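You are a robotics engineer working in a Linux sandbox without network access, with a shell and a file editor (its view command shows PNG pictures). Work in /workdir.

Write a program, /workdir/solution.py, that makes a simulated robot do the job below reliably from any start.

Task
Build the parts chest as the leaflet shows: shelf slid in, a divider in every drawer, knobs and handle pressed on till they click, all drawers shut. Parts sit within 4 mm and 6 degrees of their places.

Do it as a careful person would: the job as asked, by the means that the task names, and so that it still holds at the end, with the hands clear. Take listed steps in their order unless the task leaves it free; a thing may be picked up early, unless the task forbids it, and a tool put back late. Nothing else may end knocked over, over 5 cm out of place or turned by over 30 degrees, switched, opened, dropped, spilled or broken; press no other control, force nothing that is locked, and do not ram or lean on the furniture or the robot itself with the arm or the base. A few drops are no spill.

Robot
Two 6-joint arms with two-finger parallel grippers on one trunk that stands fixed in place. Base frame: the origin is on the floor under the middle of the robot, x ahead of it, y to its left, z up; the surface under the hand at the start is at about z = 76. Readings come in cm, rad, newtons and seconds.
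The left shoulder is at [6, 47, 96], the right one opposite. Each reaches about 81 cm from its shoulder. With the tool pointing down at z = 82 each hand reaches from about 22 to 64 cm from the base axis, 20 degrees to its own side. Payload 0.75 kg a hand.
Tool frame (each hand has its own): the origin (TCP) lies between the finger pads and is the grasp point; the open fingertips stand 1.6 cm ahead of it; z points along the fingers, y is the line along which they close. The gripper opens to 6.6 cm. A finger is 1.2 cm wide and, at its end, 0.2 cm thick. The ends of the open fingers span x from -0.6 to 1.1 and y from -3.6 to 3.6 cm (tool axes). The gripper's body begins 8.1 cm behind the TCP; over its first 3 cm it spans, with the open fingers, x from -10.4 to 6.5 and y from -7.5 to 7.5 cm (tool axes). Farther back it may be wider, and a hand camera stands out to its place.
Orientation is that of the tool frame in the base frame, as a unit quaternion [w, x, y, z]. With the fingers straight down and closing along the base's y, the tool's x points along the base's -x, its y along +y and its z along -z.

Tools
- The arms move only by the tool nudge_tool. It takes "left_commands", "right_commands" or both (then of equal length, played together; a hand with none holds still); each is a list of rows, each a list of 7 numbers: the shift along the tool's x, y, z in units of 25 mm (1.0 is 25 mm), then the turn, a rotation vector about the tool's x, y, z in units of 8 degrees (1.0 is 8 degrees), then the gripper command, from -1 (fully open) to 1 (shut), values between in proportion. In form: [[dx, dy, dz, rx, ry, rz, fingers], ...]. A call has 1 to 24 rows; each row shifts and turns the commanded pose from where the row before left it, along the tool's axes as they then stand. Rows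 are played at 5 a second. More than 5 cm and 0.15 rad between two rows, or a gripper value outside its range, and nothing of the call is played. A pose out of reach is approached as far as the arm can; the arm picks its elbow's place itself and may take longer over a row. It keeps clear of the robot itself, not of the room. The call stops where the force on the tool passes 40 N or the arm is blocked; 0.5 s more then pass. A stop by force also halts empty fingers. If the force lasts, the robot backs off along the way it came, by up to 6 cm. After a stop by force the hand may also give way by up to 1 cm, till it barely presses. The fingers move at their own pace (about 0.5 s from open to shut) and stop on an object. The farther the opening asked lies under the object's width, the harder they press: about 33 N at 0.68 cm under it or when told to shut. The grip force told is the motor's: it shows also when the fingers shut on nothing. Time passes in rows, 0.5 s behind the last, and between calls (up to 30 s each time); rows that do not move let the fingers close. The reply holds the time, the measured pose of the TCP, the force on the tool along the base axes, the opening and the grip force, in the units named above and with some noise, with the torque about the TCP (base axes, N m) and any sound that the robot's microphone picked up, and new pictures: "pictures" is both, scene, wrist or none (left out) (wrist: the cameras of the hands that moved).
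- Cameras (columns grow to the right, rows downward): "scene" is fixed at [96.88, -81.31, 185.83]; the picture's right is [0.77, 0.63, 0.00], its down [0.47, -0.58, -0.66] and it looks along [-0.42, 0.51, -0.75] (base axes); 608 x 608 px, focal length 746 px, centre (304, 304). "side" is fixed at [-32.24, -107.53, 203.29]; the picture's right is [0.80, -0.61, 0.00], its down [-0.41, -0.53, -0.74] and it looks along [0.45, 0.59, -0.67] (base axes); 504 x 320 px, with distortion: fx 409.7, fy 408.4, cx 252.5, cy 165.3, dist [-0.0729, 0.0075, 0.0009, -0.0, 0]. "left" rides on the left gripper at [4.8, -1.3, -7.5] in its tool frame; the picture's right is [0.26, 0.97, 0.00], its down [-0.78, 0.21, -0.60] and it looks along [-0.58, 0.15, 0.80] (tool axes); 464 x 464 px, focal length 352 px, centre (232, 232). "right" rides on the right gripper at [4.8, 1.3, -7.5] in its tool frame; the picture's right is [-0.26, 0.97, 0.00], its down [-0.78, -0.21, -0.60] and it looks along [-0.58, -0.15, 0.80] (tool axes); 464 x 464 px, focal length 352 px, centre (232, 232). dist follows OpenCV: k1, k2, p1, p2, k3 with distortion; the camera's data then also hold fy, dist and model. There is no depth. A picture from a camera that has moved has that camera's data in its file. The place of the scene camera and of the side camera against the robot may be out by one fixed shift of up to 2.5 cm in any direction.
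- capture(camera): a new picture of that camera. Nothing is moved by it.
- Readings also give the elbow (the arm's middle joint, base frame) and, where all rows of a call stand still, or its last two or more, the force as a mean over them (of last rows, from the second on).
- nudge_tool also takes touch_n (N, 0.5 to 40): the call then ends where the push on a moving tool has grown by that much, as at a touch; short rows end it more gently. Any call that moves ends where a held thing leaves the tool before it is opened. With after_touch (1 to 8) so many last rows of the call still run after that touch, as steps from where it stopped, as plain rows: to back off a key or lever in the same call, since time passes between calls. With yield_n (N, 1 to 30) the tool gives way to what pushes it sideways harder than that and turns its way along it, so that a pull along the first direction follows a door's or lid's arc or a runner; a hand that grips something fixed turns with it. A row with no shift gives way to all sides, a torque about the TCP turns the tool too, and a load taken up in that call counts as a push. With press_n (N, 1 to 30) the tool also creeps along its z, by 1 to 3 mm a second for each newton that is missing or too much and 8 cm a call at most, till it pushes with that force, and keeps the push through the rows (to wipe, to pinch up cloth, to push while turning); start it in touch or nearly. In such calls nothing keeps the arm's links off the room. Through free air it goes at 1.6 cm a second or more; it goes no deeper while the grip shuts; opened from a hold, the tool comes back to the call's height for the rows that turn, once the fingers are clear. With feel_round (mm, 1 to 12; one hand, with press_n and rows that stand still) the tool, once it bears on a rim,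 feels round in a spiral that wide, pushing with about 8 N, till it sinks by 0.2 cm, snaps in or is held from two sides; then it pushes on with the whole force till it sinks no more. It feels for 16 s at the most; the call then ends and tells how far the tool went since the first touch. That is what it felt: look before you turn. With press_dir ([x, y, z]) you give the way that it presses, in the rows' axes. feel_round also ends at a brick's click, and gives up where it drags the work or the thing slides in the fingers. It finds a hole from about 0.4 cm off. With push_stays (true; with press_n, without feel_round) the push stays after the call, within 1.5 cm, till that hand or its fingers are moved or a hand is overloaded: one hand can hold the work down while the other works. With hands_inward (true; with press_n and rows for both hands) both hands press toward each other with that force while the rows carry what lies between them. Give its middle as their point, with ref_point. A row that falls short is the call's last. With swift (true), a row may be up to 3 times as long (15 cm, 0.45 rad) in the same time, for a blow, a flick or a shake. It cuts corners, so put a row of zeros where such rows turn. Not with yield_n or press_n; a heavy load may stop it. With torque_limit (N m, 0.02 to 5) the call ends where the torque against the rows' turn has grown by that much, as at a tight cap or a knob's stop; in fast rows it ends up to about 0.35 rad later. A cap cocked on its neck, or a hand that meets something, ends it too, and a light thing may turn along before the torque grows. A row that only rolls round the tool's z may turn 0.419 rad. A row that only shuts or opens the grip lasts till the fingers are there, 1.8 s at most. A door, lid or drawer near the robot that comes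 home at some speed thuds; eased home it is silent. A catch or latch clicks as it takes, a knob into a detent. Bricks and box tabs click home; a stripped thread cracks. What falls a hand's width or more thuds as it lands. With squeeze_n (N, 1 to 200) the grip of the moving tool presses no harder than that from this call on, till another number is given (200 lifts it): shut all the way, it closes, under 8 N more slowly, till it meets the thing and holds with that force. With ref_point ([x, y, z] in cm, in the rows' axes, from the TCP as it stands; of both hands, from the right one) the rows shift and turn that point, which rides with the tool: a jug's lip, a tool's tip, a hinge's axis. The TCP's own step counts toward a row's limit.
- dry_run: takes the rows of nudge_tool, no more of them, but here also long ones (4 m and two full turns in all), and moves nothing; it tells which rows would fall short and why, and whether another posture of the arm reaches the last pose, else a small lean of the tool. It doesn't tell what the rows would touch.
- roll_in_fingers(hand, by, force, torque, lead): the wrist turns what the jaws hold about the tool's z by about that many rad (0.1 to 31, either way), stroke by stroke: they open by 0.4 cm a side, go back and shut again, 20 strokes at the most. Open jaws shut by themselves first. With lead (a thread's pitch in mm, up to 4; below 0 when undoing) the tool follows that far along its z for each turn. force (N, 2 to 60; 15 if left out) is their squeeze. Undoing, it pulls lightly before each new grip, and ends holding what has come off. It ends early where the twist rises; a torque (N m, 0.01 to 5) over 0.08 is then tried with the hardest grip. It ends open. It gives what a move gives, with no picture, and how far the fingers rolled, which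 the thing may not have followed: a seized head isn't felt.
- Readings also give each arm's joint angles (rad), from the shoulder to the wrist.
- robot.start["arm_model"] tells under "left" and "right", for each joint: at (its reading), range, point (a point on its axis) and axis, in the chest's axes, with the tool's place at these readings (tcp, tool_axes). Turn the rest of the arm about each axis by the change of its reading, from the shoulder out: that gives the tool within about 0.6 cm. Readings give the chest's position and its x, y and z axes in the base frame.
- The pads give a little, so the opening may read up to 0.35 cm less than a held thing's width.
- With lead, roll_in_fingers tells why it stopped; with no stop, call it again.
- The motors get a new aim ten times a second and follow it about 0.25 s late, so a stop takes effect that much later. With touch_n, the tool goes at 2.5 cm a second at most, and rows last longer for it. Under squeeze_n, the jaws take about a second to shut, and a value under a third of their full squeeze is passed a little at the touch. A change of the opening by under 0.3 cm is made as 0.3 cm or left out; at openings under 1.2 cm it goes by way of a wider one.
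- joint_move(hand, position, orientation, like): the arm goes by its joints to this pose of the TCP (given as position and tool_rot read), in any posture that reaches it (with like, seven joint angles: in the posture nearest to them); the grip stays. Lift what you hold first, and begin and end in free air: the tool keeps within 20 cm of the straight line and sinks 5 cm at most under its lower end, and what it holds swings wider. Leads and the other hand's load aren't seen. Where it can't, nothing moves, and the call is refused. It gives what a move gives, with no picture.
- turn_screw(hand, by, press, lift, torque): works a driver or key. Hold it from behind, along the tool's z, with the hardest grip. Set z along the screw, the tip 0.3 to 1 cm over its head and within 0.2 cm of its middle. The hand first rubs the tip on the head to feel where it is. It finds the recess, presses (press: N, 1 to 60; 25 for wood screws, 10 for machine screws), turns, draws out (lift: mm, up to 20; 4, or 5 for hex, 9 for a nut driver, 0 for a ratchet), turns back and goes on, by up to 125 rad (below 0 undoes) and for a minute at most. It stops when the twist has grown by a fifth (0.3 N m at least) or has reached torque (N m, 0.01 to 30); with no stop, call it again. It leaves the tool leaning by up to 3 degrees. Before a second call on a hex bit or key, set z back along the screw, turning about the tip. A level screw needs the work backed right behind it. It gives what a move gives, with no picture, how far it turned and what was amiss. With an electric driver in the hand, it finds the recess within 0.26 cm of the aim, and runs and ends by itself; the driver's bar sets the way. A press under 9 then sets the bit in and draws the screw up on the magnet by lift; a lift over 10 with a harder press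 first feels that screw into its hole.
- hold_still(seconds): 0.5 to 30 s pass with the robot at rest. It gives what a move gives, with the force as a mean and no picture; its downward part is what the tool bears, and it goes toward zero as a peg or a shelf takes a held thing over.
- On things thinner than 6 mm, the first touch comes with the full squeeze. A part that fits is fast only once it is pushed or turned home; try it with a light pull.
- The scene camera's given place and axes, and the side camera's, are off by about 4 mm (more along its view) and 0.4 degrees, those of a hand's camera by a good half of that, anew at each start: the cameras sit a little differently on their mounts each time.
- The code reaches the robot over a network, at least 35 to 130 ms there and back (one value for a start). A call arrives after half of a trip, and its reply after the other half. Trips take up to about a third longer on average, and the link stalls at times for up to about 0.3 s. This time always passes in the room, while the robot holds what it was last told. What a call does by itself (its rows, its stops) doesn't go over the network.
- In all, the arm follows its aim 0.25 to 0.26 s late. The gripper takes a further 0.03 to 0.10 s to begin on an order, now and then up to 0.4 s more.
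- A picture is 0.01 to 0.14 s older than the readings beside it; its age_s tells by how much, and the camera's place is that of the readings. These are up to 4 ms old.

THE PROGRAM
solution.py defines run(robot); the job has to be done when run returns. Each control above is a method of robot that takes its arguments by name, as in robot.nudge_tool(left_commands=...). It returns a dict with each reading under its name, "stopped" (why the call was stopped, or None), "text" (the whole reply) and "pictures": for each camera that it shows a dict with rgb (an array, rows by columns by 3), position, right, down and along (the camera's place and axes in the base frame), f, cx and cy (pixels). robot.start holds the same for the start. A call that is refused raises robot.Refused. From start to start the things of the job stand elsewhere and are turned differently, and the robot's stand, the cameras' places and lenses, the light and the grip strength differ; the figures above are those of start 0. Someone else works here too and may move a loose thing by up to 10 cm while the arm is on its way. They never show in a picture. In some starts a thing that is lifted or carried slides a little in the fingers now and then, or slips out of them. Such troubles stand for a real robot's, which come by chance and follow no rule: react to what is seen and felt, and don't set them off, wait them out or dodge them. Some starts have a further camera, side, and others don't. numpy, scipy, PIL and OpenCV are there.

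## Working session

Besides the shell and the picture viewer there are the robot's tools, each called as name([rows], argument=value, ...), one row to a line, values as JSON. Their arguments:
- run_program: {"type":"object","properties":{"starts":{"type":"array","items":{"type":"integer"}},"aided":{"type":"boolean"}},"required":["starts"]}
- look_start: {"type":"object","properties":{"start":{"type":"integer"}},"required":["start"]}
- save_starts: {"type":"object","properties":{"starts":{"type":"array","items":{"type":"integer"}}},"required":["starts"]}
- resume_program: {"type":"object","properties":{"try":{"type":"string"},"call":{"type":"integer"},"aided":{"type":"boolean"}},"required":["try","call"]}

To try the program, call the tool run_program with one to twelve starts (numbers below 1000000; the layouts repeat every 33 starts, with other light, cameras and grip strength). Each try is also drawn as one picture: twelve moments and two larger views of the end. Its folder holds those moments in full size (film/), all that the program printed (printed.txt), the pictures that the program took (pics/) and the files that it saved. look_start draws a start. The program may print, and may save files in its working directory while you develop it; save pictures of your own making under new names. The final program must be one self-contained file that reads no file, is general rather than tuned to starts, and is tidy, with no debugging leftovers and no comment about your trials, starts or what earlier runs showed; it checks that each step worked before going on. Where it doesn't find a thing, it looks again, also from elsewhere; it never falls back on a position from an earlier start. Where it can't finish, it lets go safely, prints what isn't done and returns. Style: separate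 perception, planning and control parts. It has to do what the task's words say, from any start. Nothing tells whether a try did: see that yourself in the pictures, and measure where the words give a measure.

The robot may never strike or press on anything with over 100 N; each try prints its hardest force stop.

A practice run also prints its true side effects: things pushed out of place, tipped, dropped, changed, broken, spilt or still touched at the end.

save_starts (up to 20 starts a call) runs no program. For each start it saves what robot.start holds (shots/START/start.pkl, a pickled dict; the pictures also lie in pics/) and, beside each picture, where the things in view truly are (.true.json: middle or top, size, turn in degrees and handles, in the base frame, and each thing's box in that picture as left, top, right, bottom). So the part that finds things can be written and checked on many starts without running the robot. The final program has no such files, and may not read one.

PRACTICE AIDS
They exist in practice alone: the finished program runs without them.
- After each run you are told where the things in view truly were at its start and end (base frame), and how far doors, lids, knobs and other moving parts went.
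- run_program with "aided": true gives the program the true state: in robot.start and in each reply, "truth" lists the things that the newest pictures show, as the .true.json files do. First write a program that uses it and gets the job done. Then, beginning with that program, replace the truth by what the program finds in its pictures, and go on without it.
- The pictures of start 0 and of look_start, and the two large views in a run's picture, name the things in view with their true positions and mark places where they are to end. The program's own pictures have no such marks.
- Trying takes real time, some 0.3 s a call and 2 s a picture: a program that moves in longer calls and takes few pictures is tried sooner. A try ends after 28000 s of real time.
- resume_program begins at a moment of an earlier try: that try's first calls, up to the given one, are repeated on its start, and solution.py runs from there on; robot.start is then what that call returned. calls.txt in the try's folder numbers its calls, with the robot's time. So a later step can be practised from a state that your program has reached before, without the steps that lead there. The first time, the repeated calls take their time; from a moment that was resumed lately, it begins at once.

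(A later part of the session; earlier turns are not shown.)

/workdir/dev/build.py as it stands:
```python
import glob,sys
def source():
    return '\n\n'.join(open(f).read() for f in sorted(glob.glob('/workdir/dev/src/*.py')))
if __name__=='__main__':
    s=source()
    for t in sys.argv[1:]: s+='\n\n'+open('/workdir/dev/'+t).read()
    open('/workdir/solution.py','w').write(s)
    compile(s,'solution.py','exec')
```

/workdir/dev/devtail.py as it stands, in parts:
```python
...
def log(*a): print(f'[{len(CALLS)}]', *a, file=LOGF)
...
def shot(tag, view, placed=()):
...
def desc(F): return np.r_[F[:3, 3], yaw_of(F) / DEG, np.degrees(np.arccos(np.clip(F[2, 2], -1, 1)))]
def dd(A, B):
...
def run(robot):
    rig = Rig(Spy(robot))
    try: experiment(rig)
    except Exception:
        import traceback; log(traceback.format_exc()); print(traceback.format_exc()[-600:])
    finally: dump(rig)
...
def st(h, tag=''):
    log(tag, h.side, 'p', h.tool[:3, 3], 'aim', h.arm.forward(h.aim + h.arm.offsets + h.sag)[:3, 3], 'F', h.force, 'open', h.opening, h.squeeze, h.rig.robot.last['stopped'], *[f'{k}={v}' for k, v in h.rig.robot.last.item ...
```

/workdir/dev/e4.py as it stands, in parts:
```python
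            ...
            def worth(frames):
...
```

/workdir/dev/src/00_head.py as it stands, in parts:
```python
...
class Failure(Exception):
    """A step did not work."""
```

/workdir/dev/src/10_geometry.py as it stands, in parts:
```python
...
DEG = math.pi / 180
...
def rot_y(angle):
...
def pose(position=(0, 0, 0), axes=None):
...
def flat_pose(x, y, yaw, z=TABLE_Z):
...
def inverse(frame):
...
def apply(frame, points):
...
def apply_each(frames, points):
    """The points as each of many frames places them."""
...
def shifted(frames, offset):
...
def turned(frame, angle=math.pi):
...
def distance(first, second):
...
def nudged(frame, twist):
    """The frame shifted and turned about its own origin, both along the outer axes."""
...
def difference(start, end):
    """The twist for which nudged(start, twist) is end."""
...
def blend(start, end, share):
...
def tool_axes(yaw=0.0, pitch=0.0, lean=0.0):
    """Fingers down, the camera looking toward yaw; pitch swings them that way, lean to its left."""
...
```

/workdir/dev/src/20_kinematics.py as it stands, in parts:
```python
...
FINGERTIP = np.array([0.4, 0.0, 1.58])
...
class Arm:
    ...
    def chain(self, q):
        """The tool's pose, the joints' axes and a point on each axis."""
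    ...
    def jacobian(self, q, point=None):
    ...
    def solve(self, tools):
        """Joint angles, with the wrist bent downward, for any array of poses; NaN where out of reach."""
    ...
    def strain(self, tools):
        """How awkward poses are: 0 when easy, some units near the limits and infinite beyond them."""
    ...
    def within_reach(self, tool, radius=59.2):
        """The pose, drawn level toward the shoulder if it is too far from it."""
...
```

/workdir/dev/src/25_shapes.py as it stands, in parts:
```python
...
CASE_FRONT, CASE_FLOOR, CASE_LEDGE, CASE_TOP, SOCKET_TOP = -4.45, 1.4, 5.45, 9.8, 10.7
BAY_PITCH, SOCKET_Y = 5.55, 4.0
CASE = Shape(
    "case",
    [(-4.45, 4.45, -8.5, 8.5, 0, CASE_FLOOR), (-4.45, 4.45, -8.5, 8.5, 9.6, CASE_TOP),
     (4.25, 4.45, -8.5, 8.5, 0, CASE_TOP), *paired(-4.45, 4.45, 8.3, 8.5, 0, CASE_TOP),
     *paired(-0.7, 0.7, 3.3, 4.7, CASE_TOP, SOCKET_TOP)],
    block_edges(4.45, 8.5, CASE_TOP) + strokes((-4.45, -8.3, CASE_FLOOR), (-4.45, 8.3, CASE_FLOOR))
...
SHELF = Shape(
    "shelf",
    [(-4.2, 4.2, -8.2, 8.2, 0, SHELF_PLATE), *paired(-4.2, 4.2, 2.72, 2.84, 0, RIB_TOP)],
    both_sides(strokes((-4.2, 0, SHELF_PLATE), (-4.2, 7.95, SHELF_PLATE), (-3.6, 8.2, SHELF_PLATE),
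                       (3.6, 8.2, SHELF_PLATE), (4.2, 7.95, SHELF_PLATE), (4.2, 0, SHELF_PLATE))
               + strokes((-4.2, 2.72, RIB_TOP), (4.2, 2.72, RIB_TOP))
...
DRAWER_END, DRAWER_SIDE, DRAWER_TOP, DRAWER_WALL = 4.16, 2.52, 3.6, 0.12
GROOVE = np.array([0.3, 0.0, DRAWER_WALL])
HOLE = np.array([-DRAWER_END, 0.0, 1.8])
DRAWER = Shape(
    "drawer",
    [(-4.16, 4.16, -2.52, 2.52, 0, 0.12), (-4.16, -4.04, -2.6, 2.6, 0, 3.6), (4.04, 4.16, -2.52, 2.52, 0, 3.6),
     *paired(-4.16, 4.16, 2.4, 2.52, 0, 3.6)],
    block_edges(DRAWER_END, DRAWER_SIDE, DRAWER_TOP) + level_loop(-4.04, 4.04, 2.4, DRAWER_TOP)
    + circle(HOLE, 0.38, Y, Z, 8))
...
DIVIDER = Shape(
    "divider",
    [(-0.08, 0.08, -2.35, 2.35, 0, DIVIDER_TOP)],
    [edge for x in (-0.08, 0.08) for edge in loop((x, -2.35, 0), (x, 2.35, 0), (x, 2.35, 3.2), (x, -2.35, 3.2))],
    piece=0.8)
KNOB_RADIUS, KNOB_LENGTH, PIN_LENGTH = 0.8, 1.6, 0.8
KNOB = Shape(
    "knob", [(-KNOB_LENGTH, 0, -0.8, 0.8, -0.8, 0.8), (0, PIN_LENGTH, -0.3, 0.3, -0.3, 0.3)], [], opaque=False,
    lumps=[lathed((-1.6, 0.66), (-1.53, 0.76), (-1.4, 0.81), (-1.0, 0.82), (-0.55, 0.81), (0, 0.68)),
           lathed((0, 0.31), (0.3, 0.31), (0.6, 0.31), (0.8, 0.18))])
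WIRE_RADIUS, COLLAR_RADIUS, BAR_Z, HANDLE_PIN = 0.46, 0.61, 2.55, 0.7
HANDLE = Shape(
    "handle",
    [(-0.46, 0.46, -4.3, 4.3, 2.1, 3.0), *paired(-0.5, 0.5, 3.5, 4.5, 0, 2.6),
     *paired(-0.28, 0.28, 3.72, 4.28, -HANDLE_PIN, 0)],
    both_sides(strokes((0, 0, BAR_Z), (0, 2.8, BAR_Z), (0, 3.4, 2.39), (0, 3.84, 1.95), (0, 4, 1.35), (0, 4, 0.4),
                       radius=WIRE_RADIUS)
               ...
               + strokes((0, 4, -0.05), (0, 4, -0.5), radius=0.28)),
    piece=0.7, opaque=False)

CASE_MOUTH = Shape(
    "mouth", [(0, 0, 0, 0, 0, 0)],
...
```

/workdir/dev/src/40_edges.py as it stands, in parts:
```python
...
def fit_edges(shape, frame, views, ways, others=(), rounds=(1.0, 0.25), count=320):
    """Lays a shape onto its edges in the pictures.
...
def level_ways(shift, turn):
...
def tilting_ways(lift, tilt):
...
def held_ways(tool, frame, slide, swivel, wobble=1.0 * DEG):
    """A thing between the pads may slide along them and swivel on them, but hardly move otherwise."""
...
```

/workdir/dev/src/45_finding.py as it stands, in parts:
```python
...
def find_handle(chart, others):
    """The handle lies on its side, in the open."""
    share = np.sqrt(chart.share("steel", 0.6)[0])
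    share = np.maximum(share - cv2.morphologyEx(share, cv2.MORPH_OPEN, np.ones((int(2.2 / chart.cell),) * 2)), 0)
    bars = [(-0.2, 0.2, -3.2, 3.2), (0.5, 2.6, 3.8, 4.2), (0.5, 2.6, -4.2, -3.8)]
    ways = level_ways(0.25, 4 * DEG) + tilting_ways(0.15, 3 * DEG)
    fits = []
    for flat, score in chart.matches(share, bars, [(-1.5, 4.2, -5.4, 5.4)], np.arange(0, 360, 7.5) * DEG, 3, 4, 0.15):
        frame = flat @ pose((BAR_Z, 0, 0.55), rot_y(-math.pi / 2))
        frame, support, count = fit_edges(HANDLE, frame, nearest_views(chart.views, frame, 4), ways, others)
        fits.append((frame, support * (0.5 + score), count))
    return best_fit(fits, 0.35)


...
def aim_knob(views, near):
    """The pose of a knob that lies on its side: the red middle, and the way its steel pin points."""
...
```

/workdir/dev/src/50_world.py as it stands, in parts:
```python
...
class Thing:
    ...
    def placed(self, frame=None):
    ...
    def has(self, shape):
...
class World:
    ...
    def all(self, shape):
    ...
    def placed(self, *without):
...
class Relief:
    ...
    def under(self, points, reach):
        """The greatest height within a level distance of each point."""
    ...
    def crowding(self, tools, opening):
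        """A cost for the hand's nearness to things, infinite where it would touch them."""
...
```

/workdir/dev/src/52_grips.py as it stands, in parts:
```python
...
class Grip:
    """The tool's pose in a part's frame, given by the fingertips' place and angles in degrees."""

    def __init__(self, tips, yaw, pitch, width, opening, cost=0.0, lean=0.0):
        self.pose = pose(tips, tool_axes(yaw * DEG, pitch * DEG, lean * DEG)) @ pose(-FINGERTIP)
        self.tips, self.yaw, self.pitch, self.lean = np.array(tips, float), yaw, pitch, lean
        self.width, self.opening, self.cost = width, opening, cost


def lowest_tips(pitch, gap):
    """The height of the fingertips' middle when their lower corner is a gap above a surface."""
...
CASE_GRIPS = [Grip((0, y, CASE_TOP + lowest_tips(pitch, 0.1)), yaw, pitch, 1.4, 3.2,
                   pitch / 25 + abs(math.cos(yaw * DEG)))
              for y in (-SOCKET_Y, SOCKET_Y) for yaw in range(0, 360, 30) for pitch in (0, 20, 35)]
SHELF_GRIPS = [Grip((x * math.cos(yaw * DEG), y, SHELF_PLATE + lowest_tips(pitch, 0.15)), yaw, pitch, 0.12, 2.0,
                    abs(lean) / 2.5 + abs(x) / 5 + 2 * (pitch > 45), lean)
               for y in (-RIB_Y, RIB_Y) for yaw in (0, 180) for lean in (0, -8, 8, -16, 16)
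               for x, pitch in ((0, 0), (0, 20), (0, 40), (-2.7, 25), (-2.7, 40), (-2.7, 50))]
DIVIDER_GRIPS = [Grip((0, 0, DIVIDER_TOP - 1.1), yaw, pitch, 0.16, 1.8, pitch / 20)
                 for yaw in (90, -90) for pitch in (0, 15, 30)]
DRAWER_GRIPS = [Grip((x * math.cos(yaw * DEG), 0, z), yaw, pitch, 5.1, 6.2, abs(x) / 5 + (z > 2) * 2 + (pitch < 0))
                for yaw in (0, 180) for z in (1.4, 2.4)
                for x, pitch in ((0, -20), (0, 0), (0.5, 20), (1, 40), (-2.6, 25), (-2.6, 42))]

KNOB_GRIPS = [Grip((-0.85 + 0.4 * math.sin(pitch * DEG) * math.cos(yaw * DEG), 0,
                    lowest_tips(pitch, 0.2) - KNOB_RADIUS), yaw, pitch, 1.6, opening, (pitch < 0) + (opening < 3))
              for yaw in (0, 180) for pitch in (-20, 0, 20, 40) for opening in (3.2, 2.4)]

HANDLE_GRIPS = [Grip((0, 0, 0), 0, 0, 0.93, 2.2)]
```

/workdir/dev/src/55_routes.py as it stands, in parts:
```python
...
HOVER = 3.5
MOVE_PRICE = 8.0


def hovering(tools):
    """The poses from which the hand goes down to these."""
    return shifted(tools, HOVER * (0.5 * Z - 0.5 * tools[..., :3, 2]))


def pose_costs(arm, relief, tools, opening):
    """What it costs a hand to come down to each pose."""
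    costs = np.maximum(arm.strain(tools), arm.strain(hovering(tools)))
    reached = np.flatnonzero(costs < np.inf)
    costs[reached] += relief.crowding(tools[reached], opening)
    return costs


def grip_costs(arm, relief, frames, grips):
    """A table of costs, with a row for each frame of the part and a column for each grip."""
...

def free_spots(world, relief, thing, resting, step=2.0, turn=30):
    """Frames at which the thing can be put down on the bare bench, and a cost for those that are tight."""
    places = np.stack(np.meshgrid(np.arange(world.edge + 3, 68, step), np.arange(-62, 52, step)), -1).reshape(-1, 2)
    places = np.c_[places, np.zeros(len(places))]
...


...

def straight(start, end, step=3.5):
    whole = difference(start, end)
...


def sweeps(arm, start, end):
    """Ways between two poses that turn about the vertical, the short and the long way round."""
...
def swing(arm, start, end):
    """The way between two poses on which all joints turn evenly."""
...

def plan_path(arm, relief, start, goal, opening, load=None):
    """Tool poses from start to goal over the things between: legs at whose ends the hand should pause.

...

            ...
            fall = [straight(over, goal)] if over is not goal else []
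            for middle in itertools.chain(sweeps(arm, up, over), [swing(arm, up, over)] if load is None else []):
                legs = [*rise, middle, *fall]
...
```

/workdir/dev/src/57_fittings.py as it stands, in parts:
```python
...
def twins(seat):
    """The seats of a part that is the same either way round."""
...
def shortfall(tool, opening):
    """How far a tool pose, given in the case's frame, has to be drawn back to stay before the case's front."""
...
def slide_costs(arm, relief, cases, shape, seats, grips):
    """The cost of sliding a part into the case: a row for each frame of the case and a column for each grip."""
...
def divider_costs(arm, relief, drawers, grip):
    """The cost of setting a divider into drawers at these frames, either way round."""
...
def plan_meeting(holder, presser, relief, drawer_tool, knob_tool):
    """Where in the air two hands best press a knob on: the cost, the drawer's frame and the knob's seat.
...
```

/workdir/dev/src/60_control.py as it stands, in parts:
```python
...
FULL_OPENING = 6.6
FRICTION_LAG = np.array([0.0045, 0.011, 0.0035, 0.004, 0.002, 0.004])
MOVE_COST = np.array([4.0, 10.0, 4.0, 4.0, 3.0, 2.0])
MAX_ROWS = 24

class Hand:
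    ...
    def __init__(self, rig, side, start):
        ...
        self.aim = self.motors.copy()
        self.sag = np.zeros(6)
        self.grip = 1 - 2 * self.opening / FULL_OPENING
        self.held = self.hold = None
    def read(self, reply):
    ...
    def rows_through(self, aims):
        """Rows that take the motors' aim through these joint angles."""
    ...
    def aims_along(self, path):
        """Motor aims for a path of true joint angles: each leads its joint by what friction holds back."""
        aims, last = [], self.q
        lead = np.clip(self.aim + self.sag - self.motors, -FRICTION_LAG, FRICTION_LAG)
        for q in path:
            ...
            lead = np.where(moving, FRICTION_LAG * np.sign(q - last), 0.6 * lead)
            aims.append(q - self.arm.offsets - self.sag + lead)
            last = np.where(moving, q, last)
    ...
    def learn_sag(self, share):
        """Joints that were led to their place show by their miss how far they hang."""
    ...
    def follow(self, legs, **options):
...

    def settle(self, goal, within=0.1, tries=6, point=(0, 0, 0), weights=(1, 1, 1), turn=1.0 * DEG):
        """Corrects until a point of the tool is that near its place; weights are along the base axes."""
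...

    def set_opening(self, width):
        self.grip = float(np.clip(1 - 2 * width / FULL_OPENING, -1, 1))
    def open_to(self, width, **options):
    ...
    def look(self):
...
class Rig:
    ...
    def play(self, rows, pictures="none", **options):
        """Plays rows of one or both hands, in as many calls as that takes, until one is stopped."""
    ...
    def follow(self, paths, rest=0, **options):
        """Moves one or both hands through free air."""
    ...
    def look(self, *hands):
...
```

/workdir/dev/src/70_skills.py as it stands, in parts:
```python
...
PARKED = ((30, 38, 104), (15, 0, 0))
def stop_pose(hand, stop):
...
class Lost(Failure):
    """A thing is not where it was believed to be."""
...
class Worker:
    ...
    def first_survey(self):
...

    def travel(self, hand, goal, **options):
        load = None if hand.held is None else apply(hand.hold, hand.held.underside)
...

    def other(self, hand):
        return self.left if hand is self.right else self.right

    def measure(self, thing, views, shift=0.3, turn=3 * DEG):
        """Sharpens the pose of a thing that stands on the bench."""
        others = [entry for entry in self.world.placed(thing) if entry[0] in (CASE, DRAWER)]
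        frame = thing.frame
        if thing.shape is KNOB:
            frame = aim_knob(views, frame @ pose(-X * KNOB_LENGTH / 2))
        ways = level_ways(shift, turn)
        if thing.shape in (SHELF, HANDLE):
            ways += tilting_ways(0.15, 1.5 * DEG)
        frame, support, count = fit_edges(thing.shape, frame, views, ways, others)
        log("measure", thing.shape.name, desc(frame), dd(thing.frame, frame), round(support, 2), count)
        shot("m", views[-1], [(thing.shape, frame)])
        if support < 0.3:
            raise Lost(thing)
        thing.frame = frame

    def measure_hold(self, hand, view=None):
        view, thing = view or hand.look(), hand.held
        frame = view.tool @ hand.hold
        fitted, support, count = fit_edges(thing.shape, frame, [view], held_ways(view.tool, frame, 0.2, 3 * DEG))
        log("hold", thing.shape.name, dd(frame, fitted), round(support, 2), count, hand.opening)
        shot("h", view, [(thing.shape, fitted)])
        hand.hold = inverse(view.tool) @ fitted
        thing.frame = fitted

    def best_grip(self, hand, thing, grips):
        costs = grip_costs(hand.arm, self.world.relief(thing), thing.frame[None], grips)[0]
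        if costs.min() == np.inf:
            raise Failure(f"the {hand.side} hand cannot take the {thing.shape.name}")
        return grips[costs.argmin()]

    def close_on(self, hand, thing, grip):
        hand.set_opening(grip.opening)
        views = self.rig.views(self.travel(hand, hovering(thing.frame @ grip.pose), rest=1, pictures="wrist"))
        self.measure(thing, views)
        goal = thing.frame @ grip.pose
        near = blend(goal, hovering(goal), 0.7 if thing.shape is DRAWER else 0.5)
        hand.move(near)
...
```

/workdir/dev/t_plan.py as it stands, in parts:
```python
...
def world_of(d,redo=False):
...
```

```bash
cd /workdir/dev; python3 - <<'E'
p='src/52_grips.py'; s=open(p).read()
s=s.replace('''    def __init__(self, tips, yaw, pitch, width, opening, cost=0.0, lean=0.0):
        self.pose = pose(tips, tool_axes(yaw * DEG, pitch * DEG, lean * DEG)) @ pose(-FINGERTIP)''','''    def __init__(self, tips, yaw, pitch, width, opening, cost=0.0, lean=0.0, resting=np.eye(4)):
        self.pose = inverse(resting) @ pose(tips, tool_axes(yaw * DEG, pitch * DEG, lean * DEG)) @ pose(-FINGERTIP)''')
s=s.replace('''for x, pitch in ((0, -20), (0, 0), (0.5, 20), (1, 40), (-2.6, 25), (-2.6, 42))]''','''for x, pitch in ((2.3, -20), (2.3, 0), (0, 0), (0.5, 20), (1, 40), (-2.6, 25), (-2.6, 42))]''')
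s=s.replace('''
HANDLE_GRIPS = [Grip((0, 0, 0), 0, 0, 0.93, 2.2)]
''','''HANDLE_GRIPS = ([Grip((BAR_Z - 0.9 + 0.35 * math.sin(pitch * DEG), y, lowest_tips(pitch, 0.05)), 0, pitch, 0.95, 2.0,
                      resting=HANDLE_LYING) for y in (-SOCKET_Y, SOCKET_Y) for pitch in (10, 22)]
                + [Grip((0, y, lowest_tips(pitch, 0.05)), yaw, pitch, 0.93, 2.4, abs(y) / 2, resting=HANDLE_LYING)
                   for y in (-1.8, 0, 1.8) for yaw in (-90, 90) for pitch in (0, 20)])

GRIPS = {CASE: CASE_GRIPS, SHELF: SHELF_GRIPS, DIVIDER: DIVIDER_GRIPS, DRAWER: DRAWER_GRIPS, KNOB: KNOB_GRIPS,
         HANDLE: HANDLE_GRIPS}
RESTING = {CASE: np.eye(4), SHELF: np.eye(4), DRAWER: np.eye(4), KNOB: pose(Z * KNOB_RADIUS), HANDLE: HANDLE_LYING}
''')
open(p,'w').write(s)
p='src/25_shapes.py'; s=open(p).read()
s=s.replace('''    piece=0.7, opaque=False)
''','''    piece=0.7, opaque=False)
HANDLE_LYING = pose((BAR_Z, 0, 0.55), rot_y(-math.pi / 2))
''')
open(p,'w').write(s)
p='src/45_finding.py'; s=open(p).read()
s=s.replace("frame = flat @ pose((BAR_Z, 0, 0.55), rot_y(-math.pi / 2))","frame = flat @ HANDLE_LYING")
open(p,'w').write(s)

p='src/55_routes.py'; s=open(p).read()
a=s.index('def free_spots'); b=s.index('def straight')
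s=s[:a]+'''def free_spots(world, relief, thing, step=2.0, turn=30):
    """Frames at which the thing can be put down on the bare bench, and a cost for those that are tight or far."""
    places = np.stack(np.meshgrid(np.arange(world.edge + 3, 68, step), np.arange(-62, 52, step)), -1).reshape(-1, 2)
    places = np.c_[places, np.zeros(len(places))]
    places = places[relief.under(places, 1.0) == 0]
    frames = np.vstack([shifted(np.tile(flat_pose(0, 0, yaw * DEG) @ RESTING[thing.shape], (len(places), 1, 1)), places)
                        for yaw in range(0, 360, turn)])
    points = apply_each(frames, thing.underside)
    free = (points[..., 0].min(1) > world.edge + 1.0) & (relief.under(points, 0.8).max(1) == 0)
    frames = frames[free]
    way = np.linalg.norm(frames[:, :3, 3] - thing.frame[:3, 3], axis=1)
    return frames, 1.5 * (relief.under(points[free], 2.0).max(1) > 0) + way / 12


def plan_move(arms, world, thing, worth):
    """The first move (arm, grip, spot) of the cheapest route to a good place, or None to leave the thing be.

    worth gives the cost of going on from each of an array of frames, among the things of a relief.
    """
    relief = world.relief(thing)
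    staying = worth(relief, thing.frame[None])[0]
    if staying < MOVE_PRICE:
        return None
    holds = [(arm, grip) for arm in arms for grip in GRIPS[thing.shape]]
    taking = np.array([grip_costs(arm, relief, thing.frame[None], [grip])[0, 0] for arm, grip in holds])
    spots, spot_costs = free_spots(world, relief, thing)
    to_go = worth(relief, spots) + spot_costs + MOVE_PRICE

    def costs_at(chosen, wanted):
        table = np.full((len(spots), len(holds)), np.inf)
        for index in np.flatnonzero(wanted):
            table[chosen, index] = grip_costs(holds[index][0], relief, spots[chosen], holds[index][1:])[:, 0]
        return table

    totals = taking + costs_at(to_go < np.inf, taking < np.inf) + to_go[:, None]
    if min(staying, np.min(totals, initial=np.inf)) > 2.5 * MOVE_PRICE and taking.min() < np.inf:
        costs = costs_at(slice(None), np.ones(len(holds)))
        for _ in range(3):
            onward = np.min(costs + to_go[:, None], axis=0, initial=np.inf)
            to_go = np.minimum(to_go, np.min(costs + onward, axis=1) + spot_costs + MOVE_PRICE)
        totals = taking + costs + to_go[:, None]
    if min(staying, np.min(totals, initial=np.inf)) == np.inf:
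        raise Blocked(thing)
    if staying <= np.min(totals, initial=np.inf):
        return None
    spot, hold = np.unravel_index(totals.argmin(), totals.shape)
    return (*holds[hold], spots[spot])


def plan_put(arm, world, thing, hold, opening, worth):
    """The best spot at which a hand can put down what it holds."""
    relief = world.relief(thing)
    spots, costs = free_spots(world, relief, thing)
    costs += pose_costs(arm, relief, spots @ inverse(hold), opening)
    good = np.flatnonzero(costs < np.inf)
    if not len(good):
        raise Failure(f"no room to put down the {thing.shape.name}")
    return spots[good[np.argmin(costs[good] + np.minimum(worth(relief, spots[good]), 3 * MOVE_PRICE))]]


'''+s[b:]
s=s.replace('''MOVE_PRICE = 8.0
''','''MOVE_PRICE = 8.0


class Blocked(Failure):
    """No route brings a thing where it is needed."""

    def __init__(self, thing):
        super().__init__(f"no way to bring the {thing.shape.name} where it is needed")
        self.thing = thing
''')
s=s.replace('''    costs = np.maximum(arm.strain(tools), arm.strain(hovering(tools)))
    reached = np.flatnonzero(costs < np.inf)
    costs[reached] += relief.crowding(tools[reached], opening)
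    return costs
''','''    costs = arm.strain(tools)
    reached = np.flatnonzero(costs < np.inf)
    costs[reached] = (np.maximum(costs[reached], arm.strain(hovering(tools[reached])))
                      + relief.crowding(tools[reached], opening))
    return costs
''')
s=s.replace("for middle in itertools.chain(sweeps(arm, up, over), [swing(arm, up, over)] if load is None else []):","for middle in itertools.chain(sweeps(arm, up, over), [] if level_load else [swing(arm, up, over)]):")
s=s.replace("def plan_path(arm, relief, start, goal, opening, load=None):","def plan_path(arm, relief, start, goal, opening, load=None, level_load=False):")
open(p,'w').write(s)

p='src/60_control.py'; s=open(p).read()
s=s.replace('''MAX_ROWS = 24''','''STIFFNESS = np.array([85.0, 180.0, 250.0, 45.0, 90.0, 20.0]) * 100
MAX_ROWS = 24''')
s=s.replace('''        self.sag = np.zeros(6)
''','''        self.sag, self.push = np.zeros(6), np.zeros(6)
''')
s=s.replace("lead = np.clip(self.aim + self.sag - self.motors, -FRICTION_LAG, FRICTION_LAG)","lead = np.clip(self.aim + self.sag - self.push - self.motors, -FRICTION_LAG, FRICTION_LAG)")
s=s.replace("aims.append(q - self.arm.offsets - self.sag + lead)","aims.append(q - self.arm.offsets - self.sag + self.push + lead)")
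a=s.index('    def settle'); b=s.index('    def set_opening')
s=s[:a]+'''    def correction(self, goal, within, point, loose, turn):
        """The cheapest change of the joints that takes a point of the tool to its place; None if it is there.

        Along the direction loose the point may be farther off.
        """
        scale = np.diag([0, 0, 0, 1 / turn, 1 / turn, 1 / turn])
        scale[:3, :3] = (np.eye(3) - 0.7 * np.outer(loose, loose)) / within
        here = self.tool @ pose(point)
        miss = scale @ difference(here, goal @ pose(point))
        if np.linalg.norm(miss[:3]) < 1 and np.linalg.norm(miss[3:]) < 1:
            return None
        slopes = scale @ self.arm.jacobian(self.q, here[:3, 3])
        return np.linalg.solve(slopes.T @ slopes + np.diag((6 * MOVE_COST) ** 2), slopes.T @ miss)

    def settle(self, goal, within=0.1, tries=6, point=FINGERTIP, loose=0 * Z, turn=1.0 * DEG):
        """Corrects until a point of the tool is that near its place."""
        for _ in range(tries):
            change = self.correction(goal, within, point, loose, turn)
            if change is None:
                return
            self.rig.play({self: self.rows_through(self.aims_along([self.q + change]))})
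            self.learn_sag(0.5)

    def rows_to_push(self, force, point):
        """Rows that offset the motors' aim so that the tool exerts a force at a point."""
        push = self.arm.jacobian(self.q, point)[:3].T @ force / STIFFNESS
        aims = [self.aim + (push - self.push) * share for share in (1 / 3, 2 / 3, 1)]
        self.push = push
        return self.rows_through(aims)

'''+s[b:]
open(p,'w').write(s)

p='src/70_skills.py'; s=open(p).read()
a=s.index('    def travel'); 
s=s[:a]+'''    def other(self, hand):
        return self.left if hand is self.right else self.right

    def travel(self, hand, goal, **options):
        if self.other(hand).held is None and abs(goal[1, 3] - hand.arm.shoulder[1]) > 12:
            self.park(self.other(hand))
        load = None if hand.held is None else apply(hand.hold, hand.held.underside)
        opening = hand.opening if hand.held else max(hand.opening, (1 - hand.grip) / 2 * FULL_OPENING)
        relief = self.world.relief(self.left.held, self.right.held)
        legs = plan_path(hand.arm, relief, hand.tool, goal, opening, load,
                         hand.held is not None and hand.held.shape in (CASE, DRAWER))
        reply = hand.follow(legs, **options)
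        if reply["stopped"]:
            raise Failure(reply["stopped"])
        return reply

    def park(self, hand):
        if distance(hand.tool, stop_pose(hand, PARKED)) > 5:
            self.travel(hand, stop_pose(hand, PARKED))

    def measure(self, thing, views, shift=0.3, turn=3 * DEG, lift=0.06, tilt=0.0):
        """Sharpens the pose of a thing that is not in the hand that looks."""
        others = [entry for entry in self.world.placed(thing) if entry[0] in (CASE, DRAWER, SHELF, DIVIDER)]
        frame = thing.frame
        if thing.shape is KNOB and shift > 0.2:
            frame = aim_knob(views, frame @ pose(-X * KNOB_LENGTH / 2))
        if thing.shape in (SHELF, HANDLE):
            lift, tilt = 0.15, 1.5 * DEG
        ways = level_ways(shift, turn) + tilting_ways(lift, tilt)[:3 if tilt else 1]
        frame, support, count = fit_edges(thing.shape, frame, views, ways, others)
        log("measure", thing.shape.name, desc(frame), dd(thing.frame, frame), round(support, 2), count)
        shot("m", views[-1], [(thing.shape, frame)] + [(h.held.shape, h.held.frame) for h in (self.left, self.right) if h.held and h.held is not thing])
        if support < 0.5:
            raise Lost(thing)
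        thing.frame = frame

    def measure_hold(self, hand, view=None):
        view, thing = view or hand.look(), hand.held
        frame = view.tool @ hand.hold
        others = [entry for entry in self.world.placed(thing) if entry[0] in (CASE, DRAWER)]
        fitted, support, count = fit_edges(thing.shape, frame, [view], held_ways(view.tool, frame, 0.2, 3 * DEG), others)
        log("hold", thing.shape.name, dd(frame, fitted), round(support, 2), count, hand.opening)
        shot("h", view, [(thing.shape, fitted)])
        hand.hold = inverse(view.tool) @ fitted
        thing.frame = fitted

    def close_on(self, hand, thing, grip):
        hand.set_opening(grip.opening)
        views = self.rig.views(self.travel(hand, hovering(thing.frame @ grip.pose), rest=1, pictures="wrist"))
        self.measure(thing, views)
        goal = thing.frame @ grip.pose
        near = blend(goal, hovering(goal), 0.7 if thing.shape is DRAWER else 0.5)
        hand.move(near)
        hand.settle(near, 0.15, 3)
        hand.move(goal, 1.0)
        hand.settle(goal, 0.15, 3)
        log("at grip", dd(goal, hand.tool))
        hand.open_to(0)
        st(hand, "closed")
        if not -0.45 < hand.opening - grip.width < 0.25:
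            raise Failure(f"missed the {thing.shape.name}")
        hand.held, hand.hold = thing, inverse(hand.tool) @ thing.frame
        off = difference(hand.hold, inverse(grip.pose))
        hand.hold = nudged(inverse(grip.pose), -off * (1, 0, 1, 0, 1, 0))

    def take(self, hand, thing, grip, lift=1.8):
        log("TAKE", thing.shape.name, hand.side, grip.tips, grip.yaw, grip.pitch, grip.lean)
        self.close_on(hand, thing, grip)
        reply = hand.move(hand.arm.within_reach(shifted(hand.tool, Z * lift)), 1.0, rest=1, pictures="wrist")
        self.measure_hold(hand, self.rig.views(reply)[0])

    def let_go(self, hand, opening):
        hand.open_to(opening)
        hand.held = hand.hold = None
        hand.move(hand.arm.within_reach(hovering(hand.tool)))

    def put(self, hand, frame, opening):
        thing = hand.held
        log("PUT", thing.shape.name, desc(frame))
        above = hand.arm.within_reach(shifted(frame @ inverse(hand.hold), Z * 1.6))
        self.measure_hold(hand, self.rig.views(self.travel(hand, above, rest=1, pictures="wrist"))[0])
        goal = frame @ inverse(hand.hold)
        hand.move(shifted(goal, Z * 0.4), 1.0)
        hand.move(shifted(goal, -Z * 0.1), 0.5)
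        landed = hand.tool @ hand.hold
        thing.frame = nudged(frame, difference(frame, landed) * (1, 1, 0, 0, 0, 1))
        self.let_go(hand, opening)

    def shift(self, thing, worth):
        """Moves a thing, in as many moves as that takes, to a place where worth is low."""
        for _ in range(5):
            move = plan_move(self.arms, self.world, thing, worth)
            if move is None:
                return
            arm, grip, spot = move
            self.take(self.rig.hands[arm.side], thing, grip)
            self.put(self.rig.hands[arm.side], spot, grip.opening)
        raise Blocked(thing)

    def bring(self, thing, onward):
        """Makes a thing ready to be taken in one of the ways (arm, grip, cost of going on); returns that way."""
        self.shift(thing, functools.partial(readiness, onward))
        arm, grip, _ = onward[int(way_costs(onward, self.world.relief(thing), thing.frame[None]).argmin())]
        return self.rig.hands[arm.side], grip
'''
open(p,'w').write(s)
p='src/55_routes.py'; s=open(p).read()
s=s.replace('''def free_spots''','''def way_costs(ways, relief, frames):
    """For each frame of a part, the costs of the ways (arm, grip, cost of going on) to take it."""
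    return np.stack([pose_costs(arm, relief, frames @ grip.pose, grip.opening) + grip.cost + onward
                     for arm, grip, onward in ways], 1)


def readiness(ways, relief, frames):
    return way_costs(ways, relief, frames).min(1)


def free_spots''')
open(p,'w').write(s)
E
cat > src/80_job.py <<'E'
# ---------------------------------------------------------------------------
# Control: the steps of the leaflet
# ---------------------------------------------------------------------------

STORE_Y = 17.0


class Builder(Worker):
    """Fits the parts together."""

    @property
    def case(self):
        return self.world.all(CASE)[0]

    def seating(self, hand, target, seat):
        """The held part's pose in its seat's frame."""
        return inverse(target.frame @ seat) @ hand.tool @ hand.hold

    def sight(self, hand, target, shift=0.15):
        """Measures the held part and its target in one picture."""
        view = hand.look()
        self.measure_hold(hand, view)
        holder = self.other(hand)
        if holder.held is target:
            target.frame = holder.tool @ holder.hold
            self.measure(target, [view], shift, 1 * DEG, shift, 1 * DEG)
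            holder.hold = inverse(holder.tool) @ target.frame
        else:
            self.measure(target, [view], shift, 10 * shift * DEG)

    def goal_for(self, hand, target, seat, offset):
        return target.frame @ shifted(seat, offset) @ inverse(hand.hold)

    def steer(self, hand, target, seat, offset, lead, way, tries=5):
        """Moves the held part to an offset from its seat, with its leading point exactly on the line."""
        goal = self.goal_for(hand, target, seat, offset)
        if distance(hand.tool, goal) > 0.5:
            hand.move(goal, 0.8)
        hand.settle(goal, 0.07, tries, apply(hand.hold, lead), target.frame[:3, :3] @ way, 0.6 * DEG)
        log("steer", dd(target.frame @ shifted(seat, offset) @ pose(lead), hand.tool @ hand.hold @ pose(lead)))

    def case_costs(self, relief, frames):
        shelf = np.min([slide_costs(arm, relief, frames, SHELF, [SHELF_SEAT], SHELF_GRIPS[3:6]).min(1)
                        + 3 * (arm is self.left.arm) for arm in self.arms], axis=0)
        bays = np.max([slide_costs(self.left.arm, relief, frames, DRAWER, [bay], DRAWER_GRIPS[5:7]).min(1)
                       for bay in BAYS[:3:2]], axis=0)
        return shelf + 2 * bays

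    def slide_in(self, hand, seat, rise, opening):
        part, case = hand.held, self.case
        lead = np.array([part.shape.high[0], 0, 0])
        mouth = seat[0, 3] + part.shape.high[0] - CASE_FRONT
        self.travel(hand, self.goal_for(hand, case, seat, rise * Z - X * (mouth + 1.6)))
        for gap in (0.9, 0.35):
            self.sight(hand, case, 0.25 if gap > 0.5 else 0.1)
            self.steer(hand, case, seat, rise * Z - X * (mouth + gap), lead, X)
        hand.move(self.goal_for(hand, case, seat, rise * Z - X * (mouth - 1.0)), 0.5)
        st(hand, "entered")
        self.sight(hand, case)
        log("SEATING", dd(np.eye(4), self.seating(hand, case, seat)), -mouth + 1)
        short = shortfall(seat @ inverse(hand.hold), opening)
        hand.move(self.goal_for(hand, case, seat, rise / 2 * Z - X * short), 0.8)
        hand.move(self.goal_for(hand, case, seat, -X * short), 0.8)
        st(hand, "slid")
        self.sight(hand, case)
        log("SEATING", dd(np.eye(4), self.seating(hand, case, seat)), -short)
        part.frame = hand.tool @ hand.hold
        hand.open_to(opening)
        hand.held = hand.hold = None
        hand.move(shifted(hand.tool, case.frame[:3, :3] @ np.array([-4.0, 0, 2.0])))

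    def push_home(self, hand, part, seat, push):
        case = self.case
        hand.set_opening(0)
        short = seat[0, 3] - (inverse(case.frame) @ part.frame)[0, 3]
        home = case.frame @ seat @ push.pose
        way = case.frame[:3, 0]
        hand.move(shifted(home, -way * (short + 1.2) + Z * 1.0))
        hand.move(shifted(home, -way * (short + 0.6)))
        hand.settle(shifted(home, -way * (short + 0.6)), 0.15, 3)
        for left in (1.0, 0.2, -0.15):
            hand.move(shifted(home, -way * left), 0.5)
            st(hand, "push")
            log(dd(home, hand.tool))
        hand.open_to(0, pictures="none")
        hand.move(shifted(home, -way * 3))
        hand.set_opening(FULL_OPENING)
        hand.move(shifted(home, -way * 5 + 3 * Z))
        view = hand.look()
        self.world.things.remove(part)
        self.measure(case, [view])
        frame, support, count = fit_edges(part.shape, case.frame @ seat, [view], [np.r_[way * 0.3, 0, 0, 0]] + level_ways(0.05, 0.3 * DEG) + tilting_ways(0.05, 0)[:1], case.placed())
        log("HOME", dd(case.frame @ seat, frame), support, count)
        shot("home", view, [(part.shape, frame)])
        case.fitted += [(shape, seat @ own) for shape, own in part.placed(np.eye(4))]

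    def fit_shelf(self):
        shelf, case = self.world.all(SHELF)[0], self.case
        self.shift(case, self.case_costs)
        relief = self.world.relief(case, shelf)
        ways = [(arm, grip, cost) for arm in self.arms for grip, cost in zip(
            SHELF_GRIPS, slide_costs(arm, relief, case.frame[None], SHELF, twins(SHELF_SEAT), SHELF_GRIPS)[0])
            if cost < np.inf]
        hand, grip = self.bring(shelf, ways)
        self.take(hand, shelf, grip)
        if grip.yaw:
            shelf.frame, hand.hold = turned(shelf.frame), turned(hand.hold)
        self.slide_in(hand, SHELF_SEAT, 0.4, grip.opening)
        self.push_home(hand, shelf, SHELF_SEAT, Grip((-4.2 - 0.5, 0, -0.4), 0, 36, 0, 0))

    def fit_divider(self):
        divider = self.world.all(DIVIDER)[0]
        drawers = [drawer for drawer in self.world.all(DRAWER) if not drawer.has(DIVIDER)]
        drawer = min(drawers, key=lambda thing: self.ease(thing))
        hand = self.right
        at_rack = grip_costs(hand.arm, self.world.relief(divider), divider.frame[None], DIVIDER_GRIPS)[0]
        grips = [(grip, cost) for grip, cost in zip(DIVIDER_GRIPS, at_rack) if cost < np.inf]

        def costs(relief, frames):
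            return np.stack([divider_costs(hand.arm, relief, frames, grip) + cost for grip, cost in grips], 1)

        self.shift(drawer, lambda relief, frames: costs(relief, frames).min(1))
        relief = self.world.relief(drawer, divider)
        grip = grips[int(costs(relief, drawer.frame[None]).argmin())][0]
        seat = min(twins(DIVIDER_SEAT),
                   key=lambda seat: pose_costs(hand.arm, relief, (drawer.frame @ seat @ grip.pose)[None], grip.opening)[0])
        self.take(hand, divider, grip, 2.0)
        mouth = DRAWER_TOP - GROOVE[2]
        self.travel(hand, self.goal_for(hand, drawer, seat, Z * (mouth + 1.5)))
        for gap in (0.8, 0.3):
            self.sight(hand, drawer, 0.25 if gap > 0.5 else 0.1)
            self.steer(hand, drawer, seat, Z * (mouth + gap), 0 * Z, Z)
        for height in (mouth - 0.9, 1.2, 0.0):
            hand.move(self.goal_for(hand, drawer, seat, Z * height), 0.5)
            st(hand, "down")
            log("SEATING", dd(np.eye(4), self.seating(hand, drawer, seat)), height)
            self.sight(hand, drawer)
            log("SEATING", dd(np.eye(4), self.seating(hand, drawer, seat)), height)
        self.let_go(hand, grip.opening)
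        self.world.things.remove(divider)
        drawer.fitted.append((DIVIDER, DIVIDER_SEAT))
        hand.open_to(FULL_OPENING)
        view = hand.look()
        self.measure(drawer, [view])
        shot("div", view, drawer.placed())
        self.shift(drawer, self.stored(self.knob_ways()[0]))

    def ease(self, thing):
        relief = self.world.relief(thing)
        return min(grip_costs(arm, relief, thing.frame[None], GRIPS[thing.shape]).min() for arm in self.arms) + thing.frame[1, 3] / 20

    def stored(self, ways):
        return lambda relief, frames: np.where(frames[:, 1, 3] > STORE_Y, readiness(ways, relief, frames), np.inf)

    def knob_ways(self):
        return ([(self.left.arm, grip, 0.0) for grip in DRAWER_GRIPS if grip.tips[0] > 2 and grip.tips[2] < 2],
                [(self.right.arm, grip, (40 - grip.pitch) / 10) for grip in KNOB_GRIPS if grip.yaw == 0 and grip.pitch >= 20])

    def bay_ways(self, bay):
        costs = slide_costs(self.left.arm, self.world.relief(self.case), self.case.frame[None], DRAWER, [bay], DRAWER_GRIPS)[0]
        return [(self.left.arm, grip, cost) for grip, cost in zip(DRAWER_GRIPS, costs) if cost < np.inf]

    def readiest(self, things, ways):
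        return min(things, key=lambda thing: (readiness(ways, self.world.relief(thing), thing.frame[None])[0], self.ease(thing)))

    def fit_knob(self):
        drawer_ways, knob_ways = self.knob_ways()
        knob = self.readiest(self.world.all(KNOB), knob_ways)
        drawer = self.readiest([drawer for drawer in self.world.all(DRAWER) if not drawer.has(KNOB)], drawer_ways)
        holder, drawer_grip = self.bring(drawer, drawer_ways)
        presser, knob_grip = self.bring(knob, knob_ways)
        relief = self.world.relief(drawer, knob)
        cost, frame, seat = plan_meeting(holder.arm, presser.arm, relief, drawer_grip.pose, knob_grip.pose)
        log("MEET", cost, desc(frame), dd(KNOB_SEAT, seat))
        self.take(presser, knob, knob_grip)
        waiting = frame @ seat @ knob_grip.pose
        self.travel(presser, shifted(waiting, Y * (-18 - waiting[1, 3]) + Z * 2))
        self.take(holder, drawer, drawer_grip)
        self.travel(holder, frame @ inverse(holder.hold))
        self.measure_hold(holder)
        self.travel(presser, self.goal_for(presser, drawer, seat, -X * 4))
        lead = X * PIN_LENGTH
        for gap in (0.9, 0.3):
            self.sight(presser, drawer, 0.25 if gap > 0.5 else 0.1)
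            self.steer(presser, drawer, seat, -X * (PIN_LENGTH + gap), lead, X)
        presser.move(self.goal_for(presser, drawer, seat, -X * 0.2), 0.4)
        for force in (0, 5, 10, 16, 22, 28, 0):
            way, point = drawer.frame[:3, 0], apply(drawer.frame, HOLE)
            reply = self.rig.play({presser: presser.rows_to_push(force * way, point), holder: holder.rows_to_push(-force * way, point)})
            st(presser, f"F{force}"); st(holder)
            drawer.frame = holder.tool @ holder.hold
            log("SEATING", dd(np.eye(4), self.seating(presser, drawer, seat)), dd(frame, drawer.frame), [line for line in reply["text"].splitlines() if not line.startswith(("left", "right", "chest", "clock"))])
            if force in (0, 16):
                self.sight(presser, drawer, 0.1)
                log("SEATING", dd(np.eye(4), self.seating(presser, drawer, seat)))
        presser.open_to(knob_grip.opening)
        presser.held = presser.hold = None
        presser.move(shifted(presser.tool, -drawer.frame[:3, 0] * 5 + Z))
        self.world.things.remove(knob)
        drawer.fitted.append((KNOB, KNOB_SEAT))
        presser.open_to(FULL_OPENING)
        shot("knob", presser.look(), drawer.placed())
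        self.park(presser)
        spot = plan_put(holder.arm, self.world, drawer, holder.hold, drawer_grip.opening, self.stored(self.bay_ways(BAYS[1])))
        self.put(holder, spot, drawer_grip.opening)

    def fit_drawer(self):
        bay = BAYS[sum(shape is DRAWER for shape, _ in self.case.fitted)]
        ways = self.bay_ways(bay)
        drawer = self.readiest([d for d in self.world.all(DRAWER) if d.has(KNOB)], ways)
        hand, grip = self.bring(drawer, ways)
        self.take(hand, drawer, grip)
        self.slide_in(hand, bay, 0.22, grip.opening)
        self.push_home(hand, drawer, bay, Grip((-DRAWER_END - KNOB_LENGTH - 0.4, 0, 1.5), 0, 36, 0, 0))
E
cat > e6.py <<'E'
def experiment(rig):
    w = Builder(rig); w.first_survey()
    for step in (w.fit_shelf, w.fit_divider, w.fit_knob, w.fit_drawer):
        t = time.process_time(); log("=====", step.__name__); step(); log("cpu", time.process_time() - t)
    w.park(w.left); w.park(w.right)
E
sed -i "s/if 'allow' not in k and k.split/if 'allow' not in k and not k.startswith('left j') and k.split/" devtail.py
python3 build.py devtail.py e6.py
```

```text
(no output)
```

run_program(starts=[4])

```text
start 4: the program ran to its end; ended at 86 s after 22 calls; force stops 0; side effects: none; picture: runs/011_start4/film.png
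truly, at the start (base frame, cm): chest case middle [58.0, 8.3, 81.3], turned -93.0 degrees; ribbed shelf middle [68.7, -25.1, 77.9], turned 91.0 degrees; small steel drawer middle [45.0, 43.2, 77.8], turned -83.0 degrees; drawer divider middle [52.2, -16.2, 78.4], turned -97.0 degrees; small steel drawer middle [41.6, 32.0, 77.8], turned -90.0 degrees; drawer divider middle [51.8, -19.4, 78.4], turned -97.0 degrees; small steel drawer middle [42.5, 22.5, 77.8], turned -68.0 degrees; drawer divider middle [51.4, -22.6, 78.4], turned -97.0 degrees; small steel drawer middle [65.5, 43.7, 77.8], turned -66.0 degrees; drawer divider middle [51.0, -25.7, 78.4], turned -97.0 degrees; small steel drawer middle [57.3, 32.4, 77.8], turned -80.0 degrees; drawer divider middle [50.6, -28.9, 78.4], turned -97.0 degrees; small steel drawer middle [55.7, 23.7, 77.8], turned -80.0 degrees; drawer divider middle [50.2, -32.1, 78.4], turned -97.0 degrees; red knob middle [44.5, -7.9, 76.8], turned -130.0 degrees; red knob middle [39.3, -7.3, 76.9], turned 95.0 degrees
truly, at the end (base frame, cm): chest case middle [58.0, 8.3, 81.3], turned -93.0 degrees; ribbed shelf middle [68.7, -25.1, 77.9], turned 91.0 degrees; small steel drawer middle [45.0, 43.2, 77.8], turned -83.0 degrees; drawer divider middle [52.2, -16.2, 78.4], turned -97.0 degrees; small steel drawer middle [41.6, 32.0, 77.8], turned -90.0 degrees; drawer divider middle [51.8, -19.4, 78.4], turned -97.0 degrees; small steel drawer middle [42.5, 22.5, 77.8], turned -68.0 degrees; drawer divider middle [51.4, -22.6, 78.4], turned -97.0 degrees; small steel drawer middle [65.5, 43.7, 77.8], turned -66.0 degrees; drawer divider middle [51.0, -25.7, 78.4], turned -97.0 degrees; small steel drawer middle [57.3, 32.4, 77.8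], turned -80.0 degrees; drawer divider middle [50.6, -28.9, 78.4], turned -97.0 degrees; small steel drawer middle [55.7, 23.7, 77.8], turned -80.0 degrees; drawer divider middle [50.2, -32.1, 78.4], turned -97.0 degrees; red knob middle [44.5, -7.9, 76.8], turned -130.0 degrees; red knob middle [39.3, -7.3, 76.9], turned 95.0 degrees
e() - t)
                                                          ~~~~^^
  File "solution.py", line 1826, in fit_shelf
    hand, grip = self.bring(shelf, ways)
                 ~~~~~~~~~~^^^^^^^^^^^^^
  File "solution.py", line 1718, in bring
    self.shift(thing, functools.partial(readiness, onward))
    ~~~~~~~~~~^^^^^^^^^^^^^^^^^^^^^^^^^^^^^^^^^^^^^^^^^^^^^
  File "solution.py", line 1708, in shift
    move = plan_move(self.arms, self.world, thing, worth)
  File "solution.py", line 1231, in plan_move
    raise Blocked(thing)
<run_path>.Blocked: no way to bring the shelf where it is needed
```

```bash
cd /workdir/dev; sed -i 's/print(traceback.format_exc()\[-600:\])/print(traceback.format_exc().splitlines()[-1][-150:])/' devtail.py; grep -v "^ " ../runs/011_start4/log.txt | cut -c1-160; cat > t1.py <<'E'
from t_plan import *
w,arms=world_of('/workdir/runs/011_start4'); sh=w.all(SHELF)[0]; print(desc(sh.frame)); R=w.relief(sh)
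c=grip_costs(arms['right'],R,sh.frame[None],SHELF_GRIPS)[0]
for g,k in zip(SHELF_GRIPS,c):
    if k<np.inf: print(g.tips,g.yaw,g.pitch,g.lean,k.round(1))
E
python3 t1.py
```

```text
[20] calibration (0.06840779560232564, 2316)
[22] ===== fit_shelf
[22] Traceback (most recent call last):
<run_path>.Blocked: no way to bring the shelf where it is needed

[ 69.05 -23.86  77.05   1.88   7.97]
[ 0.   -2.78  0.44] 0 20 0 2.9
[ 0.   -2.78  0.59] 0 40 0 3.0
[-2.7  -2.78  0.48] 0 25 0 1.9
[-2.7  -2.78  0.59] 0 40 0 3.9
[ 0.   -2.78  0.59] 0 40 -8 5.3
[-2.7  -2.78  0.48] 0 25 -8 5.4
[-2.7  -2.78  0.59] 0 40 -8 5.7
[-2.7  -2.78  0.65] 0 50 -8 10.7
[ 0.   -2.78  0.44] 0 20 8 5.9
[ 0.   -2.78  0.59] 0 40 8 7.2
[-2.7  -2.78  0.48] 0 25 8 5.0
[ 0.   -2.78  0.59] 0 40 -16 8.2
[-2.7  -2.78  0.48] 0 25 -16 8.9
[-2.7  -2.78  0.59] 0 40 -16 8.3
[-2.7  -2.78  0.65] 0 50 -16 15.6
[ 0.   -2.78  0.44] 0 20 16 9.0
[ 0.   -2.78  0.59] 0 40 16 10.5
[-2.7  -2.78  0.48] 0 25 16 8.2
[0.   2.78 0.59] 0 40 0 6.4
[-2.7   2.78  0.48] 0 25 0 6.4
[-2.7   2.78  0.59] 0 40 0 6.9
[-2.7   2.78  0.65] 0 50 0 10.7
[0.   2.78 0.59] 0 40 -8 9.3
[-2.7   2.78  0.48] 0 25 -8 10.0
[-2.7   2.78  0.59] 0 40 -8 9.3
[-2.7   2.78  0.65] 0 50 -8 12.5
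[0.   2.78 0.59] 0 40 8 7.8
[-2.7   2.78  0.48] 0 25 8 9.4
[-2.7   2.78  0.59] 0 40 8 11.5
[0.   2.78 0.59] 0 40 16 11.9
[-2.7   2.78  0.48] 0 25 16 9.7
```

```bash
cd /workdir/dev; python3 - <<'E'
p='src/80_job.py'; s=open(p).read()
s=s.replace('''        shelf = np.min([slide_costs(arm, relief, frames, SHELF, [SHELF_SEAT], SHELF_GRIPS[3:6]).min(1)
                        + 3 * (arm is self.left.arm) for arm in self.arms], axis=0)''','''        shelf = slide_costs(self.right.arm, relief, frames, SHELF, [SHELF_SEAT], SHELF_GRIPS[3:5]).max(1)''')
s=s.replace("for arm in self.arms for grip, cost in zip(\n            SHELF_GRIPS","for arm in self.arms[1:] for grip, cost in zip(\n            SHELF_GRIPS")
open(p,'w').write(s)
E
python3 build.py devtail.py e6.py
```

```text
(no output)
```

run_program(starts=[4])

```text
start 4: the program ran to its end; ended at 86 s after 22 calls; force stops 0; side effects: none; picture: runs/012_start4/film.png
truly, at the start (base frame, cm): chest case middle [58.0, 8.3, 81.3], turned -93.0 degrees; ribbed shelf middle [68.7, -25.1, 77.9], turned 91.0 degrees; small steel drawer middle [45.0, 43.2, 77.8], turned -83.0 degrees; drawer divider middle [52.2, -16.2, 78.4], turned -97.0 degrees; small steel drawer middle [41.6, 32.0, 77.8], turned -90.0 degrees; drawer divider middle [51.8, -19.4, 78.4], turned -97.0 degrees; small steel drawer middle [42.5, 22.5, 77.8], turned -68.0 degrees; drawer divider middle [51.4, -22.6, 78.4], turned -97.0 degrees; small steel drawer middle [65.5, 43.7, 77.8], turned -66.0 degrees; drawer divider middle [51.0, -25.7, 78.4], turned -97.0 degrees; small steel drawer middle [57.3, 32.4, 77.8], turned -80.0 degrees; drawer divider middle [50.6, -28.9, 78.4], turned -97.0 degrees; small steel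 drawer middle [55.7, 23.7, 77.8], turned -80.0 degrees; drawer divider middle [50.2, -32.1, 78.4], turned -97.0 degrees; red knob middle [44.5, -7.9, 76.8], turned -130.0 degrees; red knob middle [39.3, -7.3, 76.9], turned 95.0 degrees
truly, at the end (base frame, cm): chest case middle [58.0, 8.3, 81.3], turned -93.0 degrees; ribbed shelf middle [68.7, -25.1, 77.9], turned 91.0 degrees; small steel drawer middle [45.0, 43.2, 77.8], turned -83.0 degrees; drawer divider middle [52.2, -16.2, 78.4], turned -97.0 degrees; small steel drawer middle [41.6, 32.0, 77.8], turned -90.0 degrees; drawer divider middle [51.8, -19.4, 78.4], turned -97.0 degrees; small steel drawer middle [42.5, 22.5, 77.8], turned -68.0 degrees; drawer divider middle [51.4, -22.6, 78.4], turned -97.0 degrees; small steel drawer middle [65.5, 43.7, 77.8], turned -66.0 degrees; drawer divider middle [51.0, -25.7, 78.4], turned -97.0 degrees; small steel drawer middle [57.3, 32.4, 77.8], turned -80.0 degrees; drawer divider middle [50.6, -28.9, 78.4], turned -97.0 degrees; small steel drawer middle [55.7, 23.7, 77.8], turned -80.0 degrees; drawer divider middle [50.2, -32.1, 78.4], turned -97.0 degrees; red knob middle [44.5, -7.9, 76.8], turned -130.0 degrees; red knob middle [39.3, -7.3, 76.9], turned 95.0 degrees
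<run_path>.Blocked: no way to bring the case where it is needed
```

```bash
cd /workdir/dev; cat ../runs/012_start4/log.txt | grep -v "^  " | cut -c1-150
```

```text
[20] calibration (0.057736391132385156, 2324)
[22] ===== fit_shelf
[22] Traceback (most recent call last):
<run_path>.Blocked: no way to bring the case where it is needed
```

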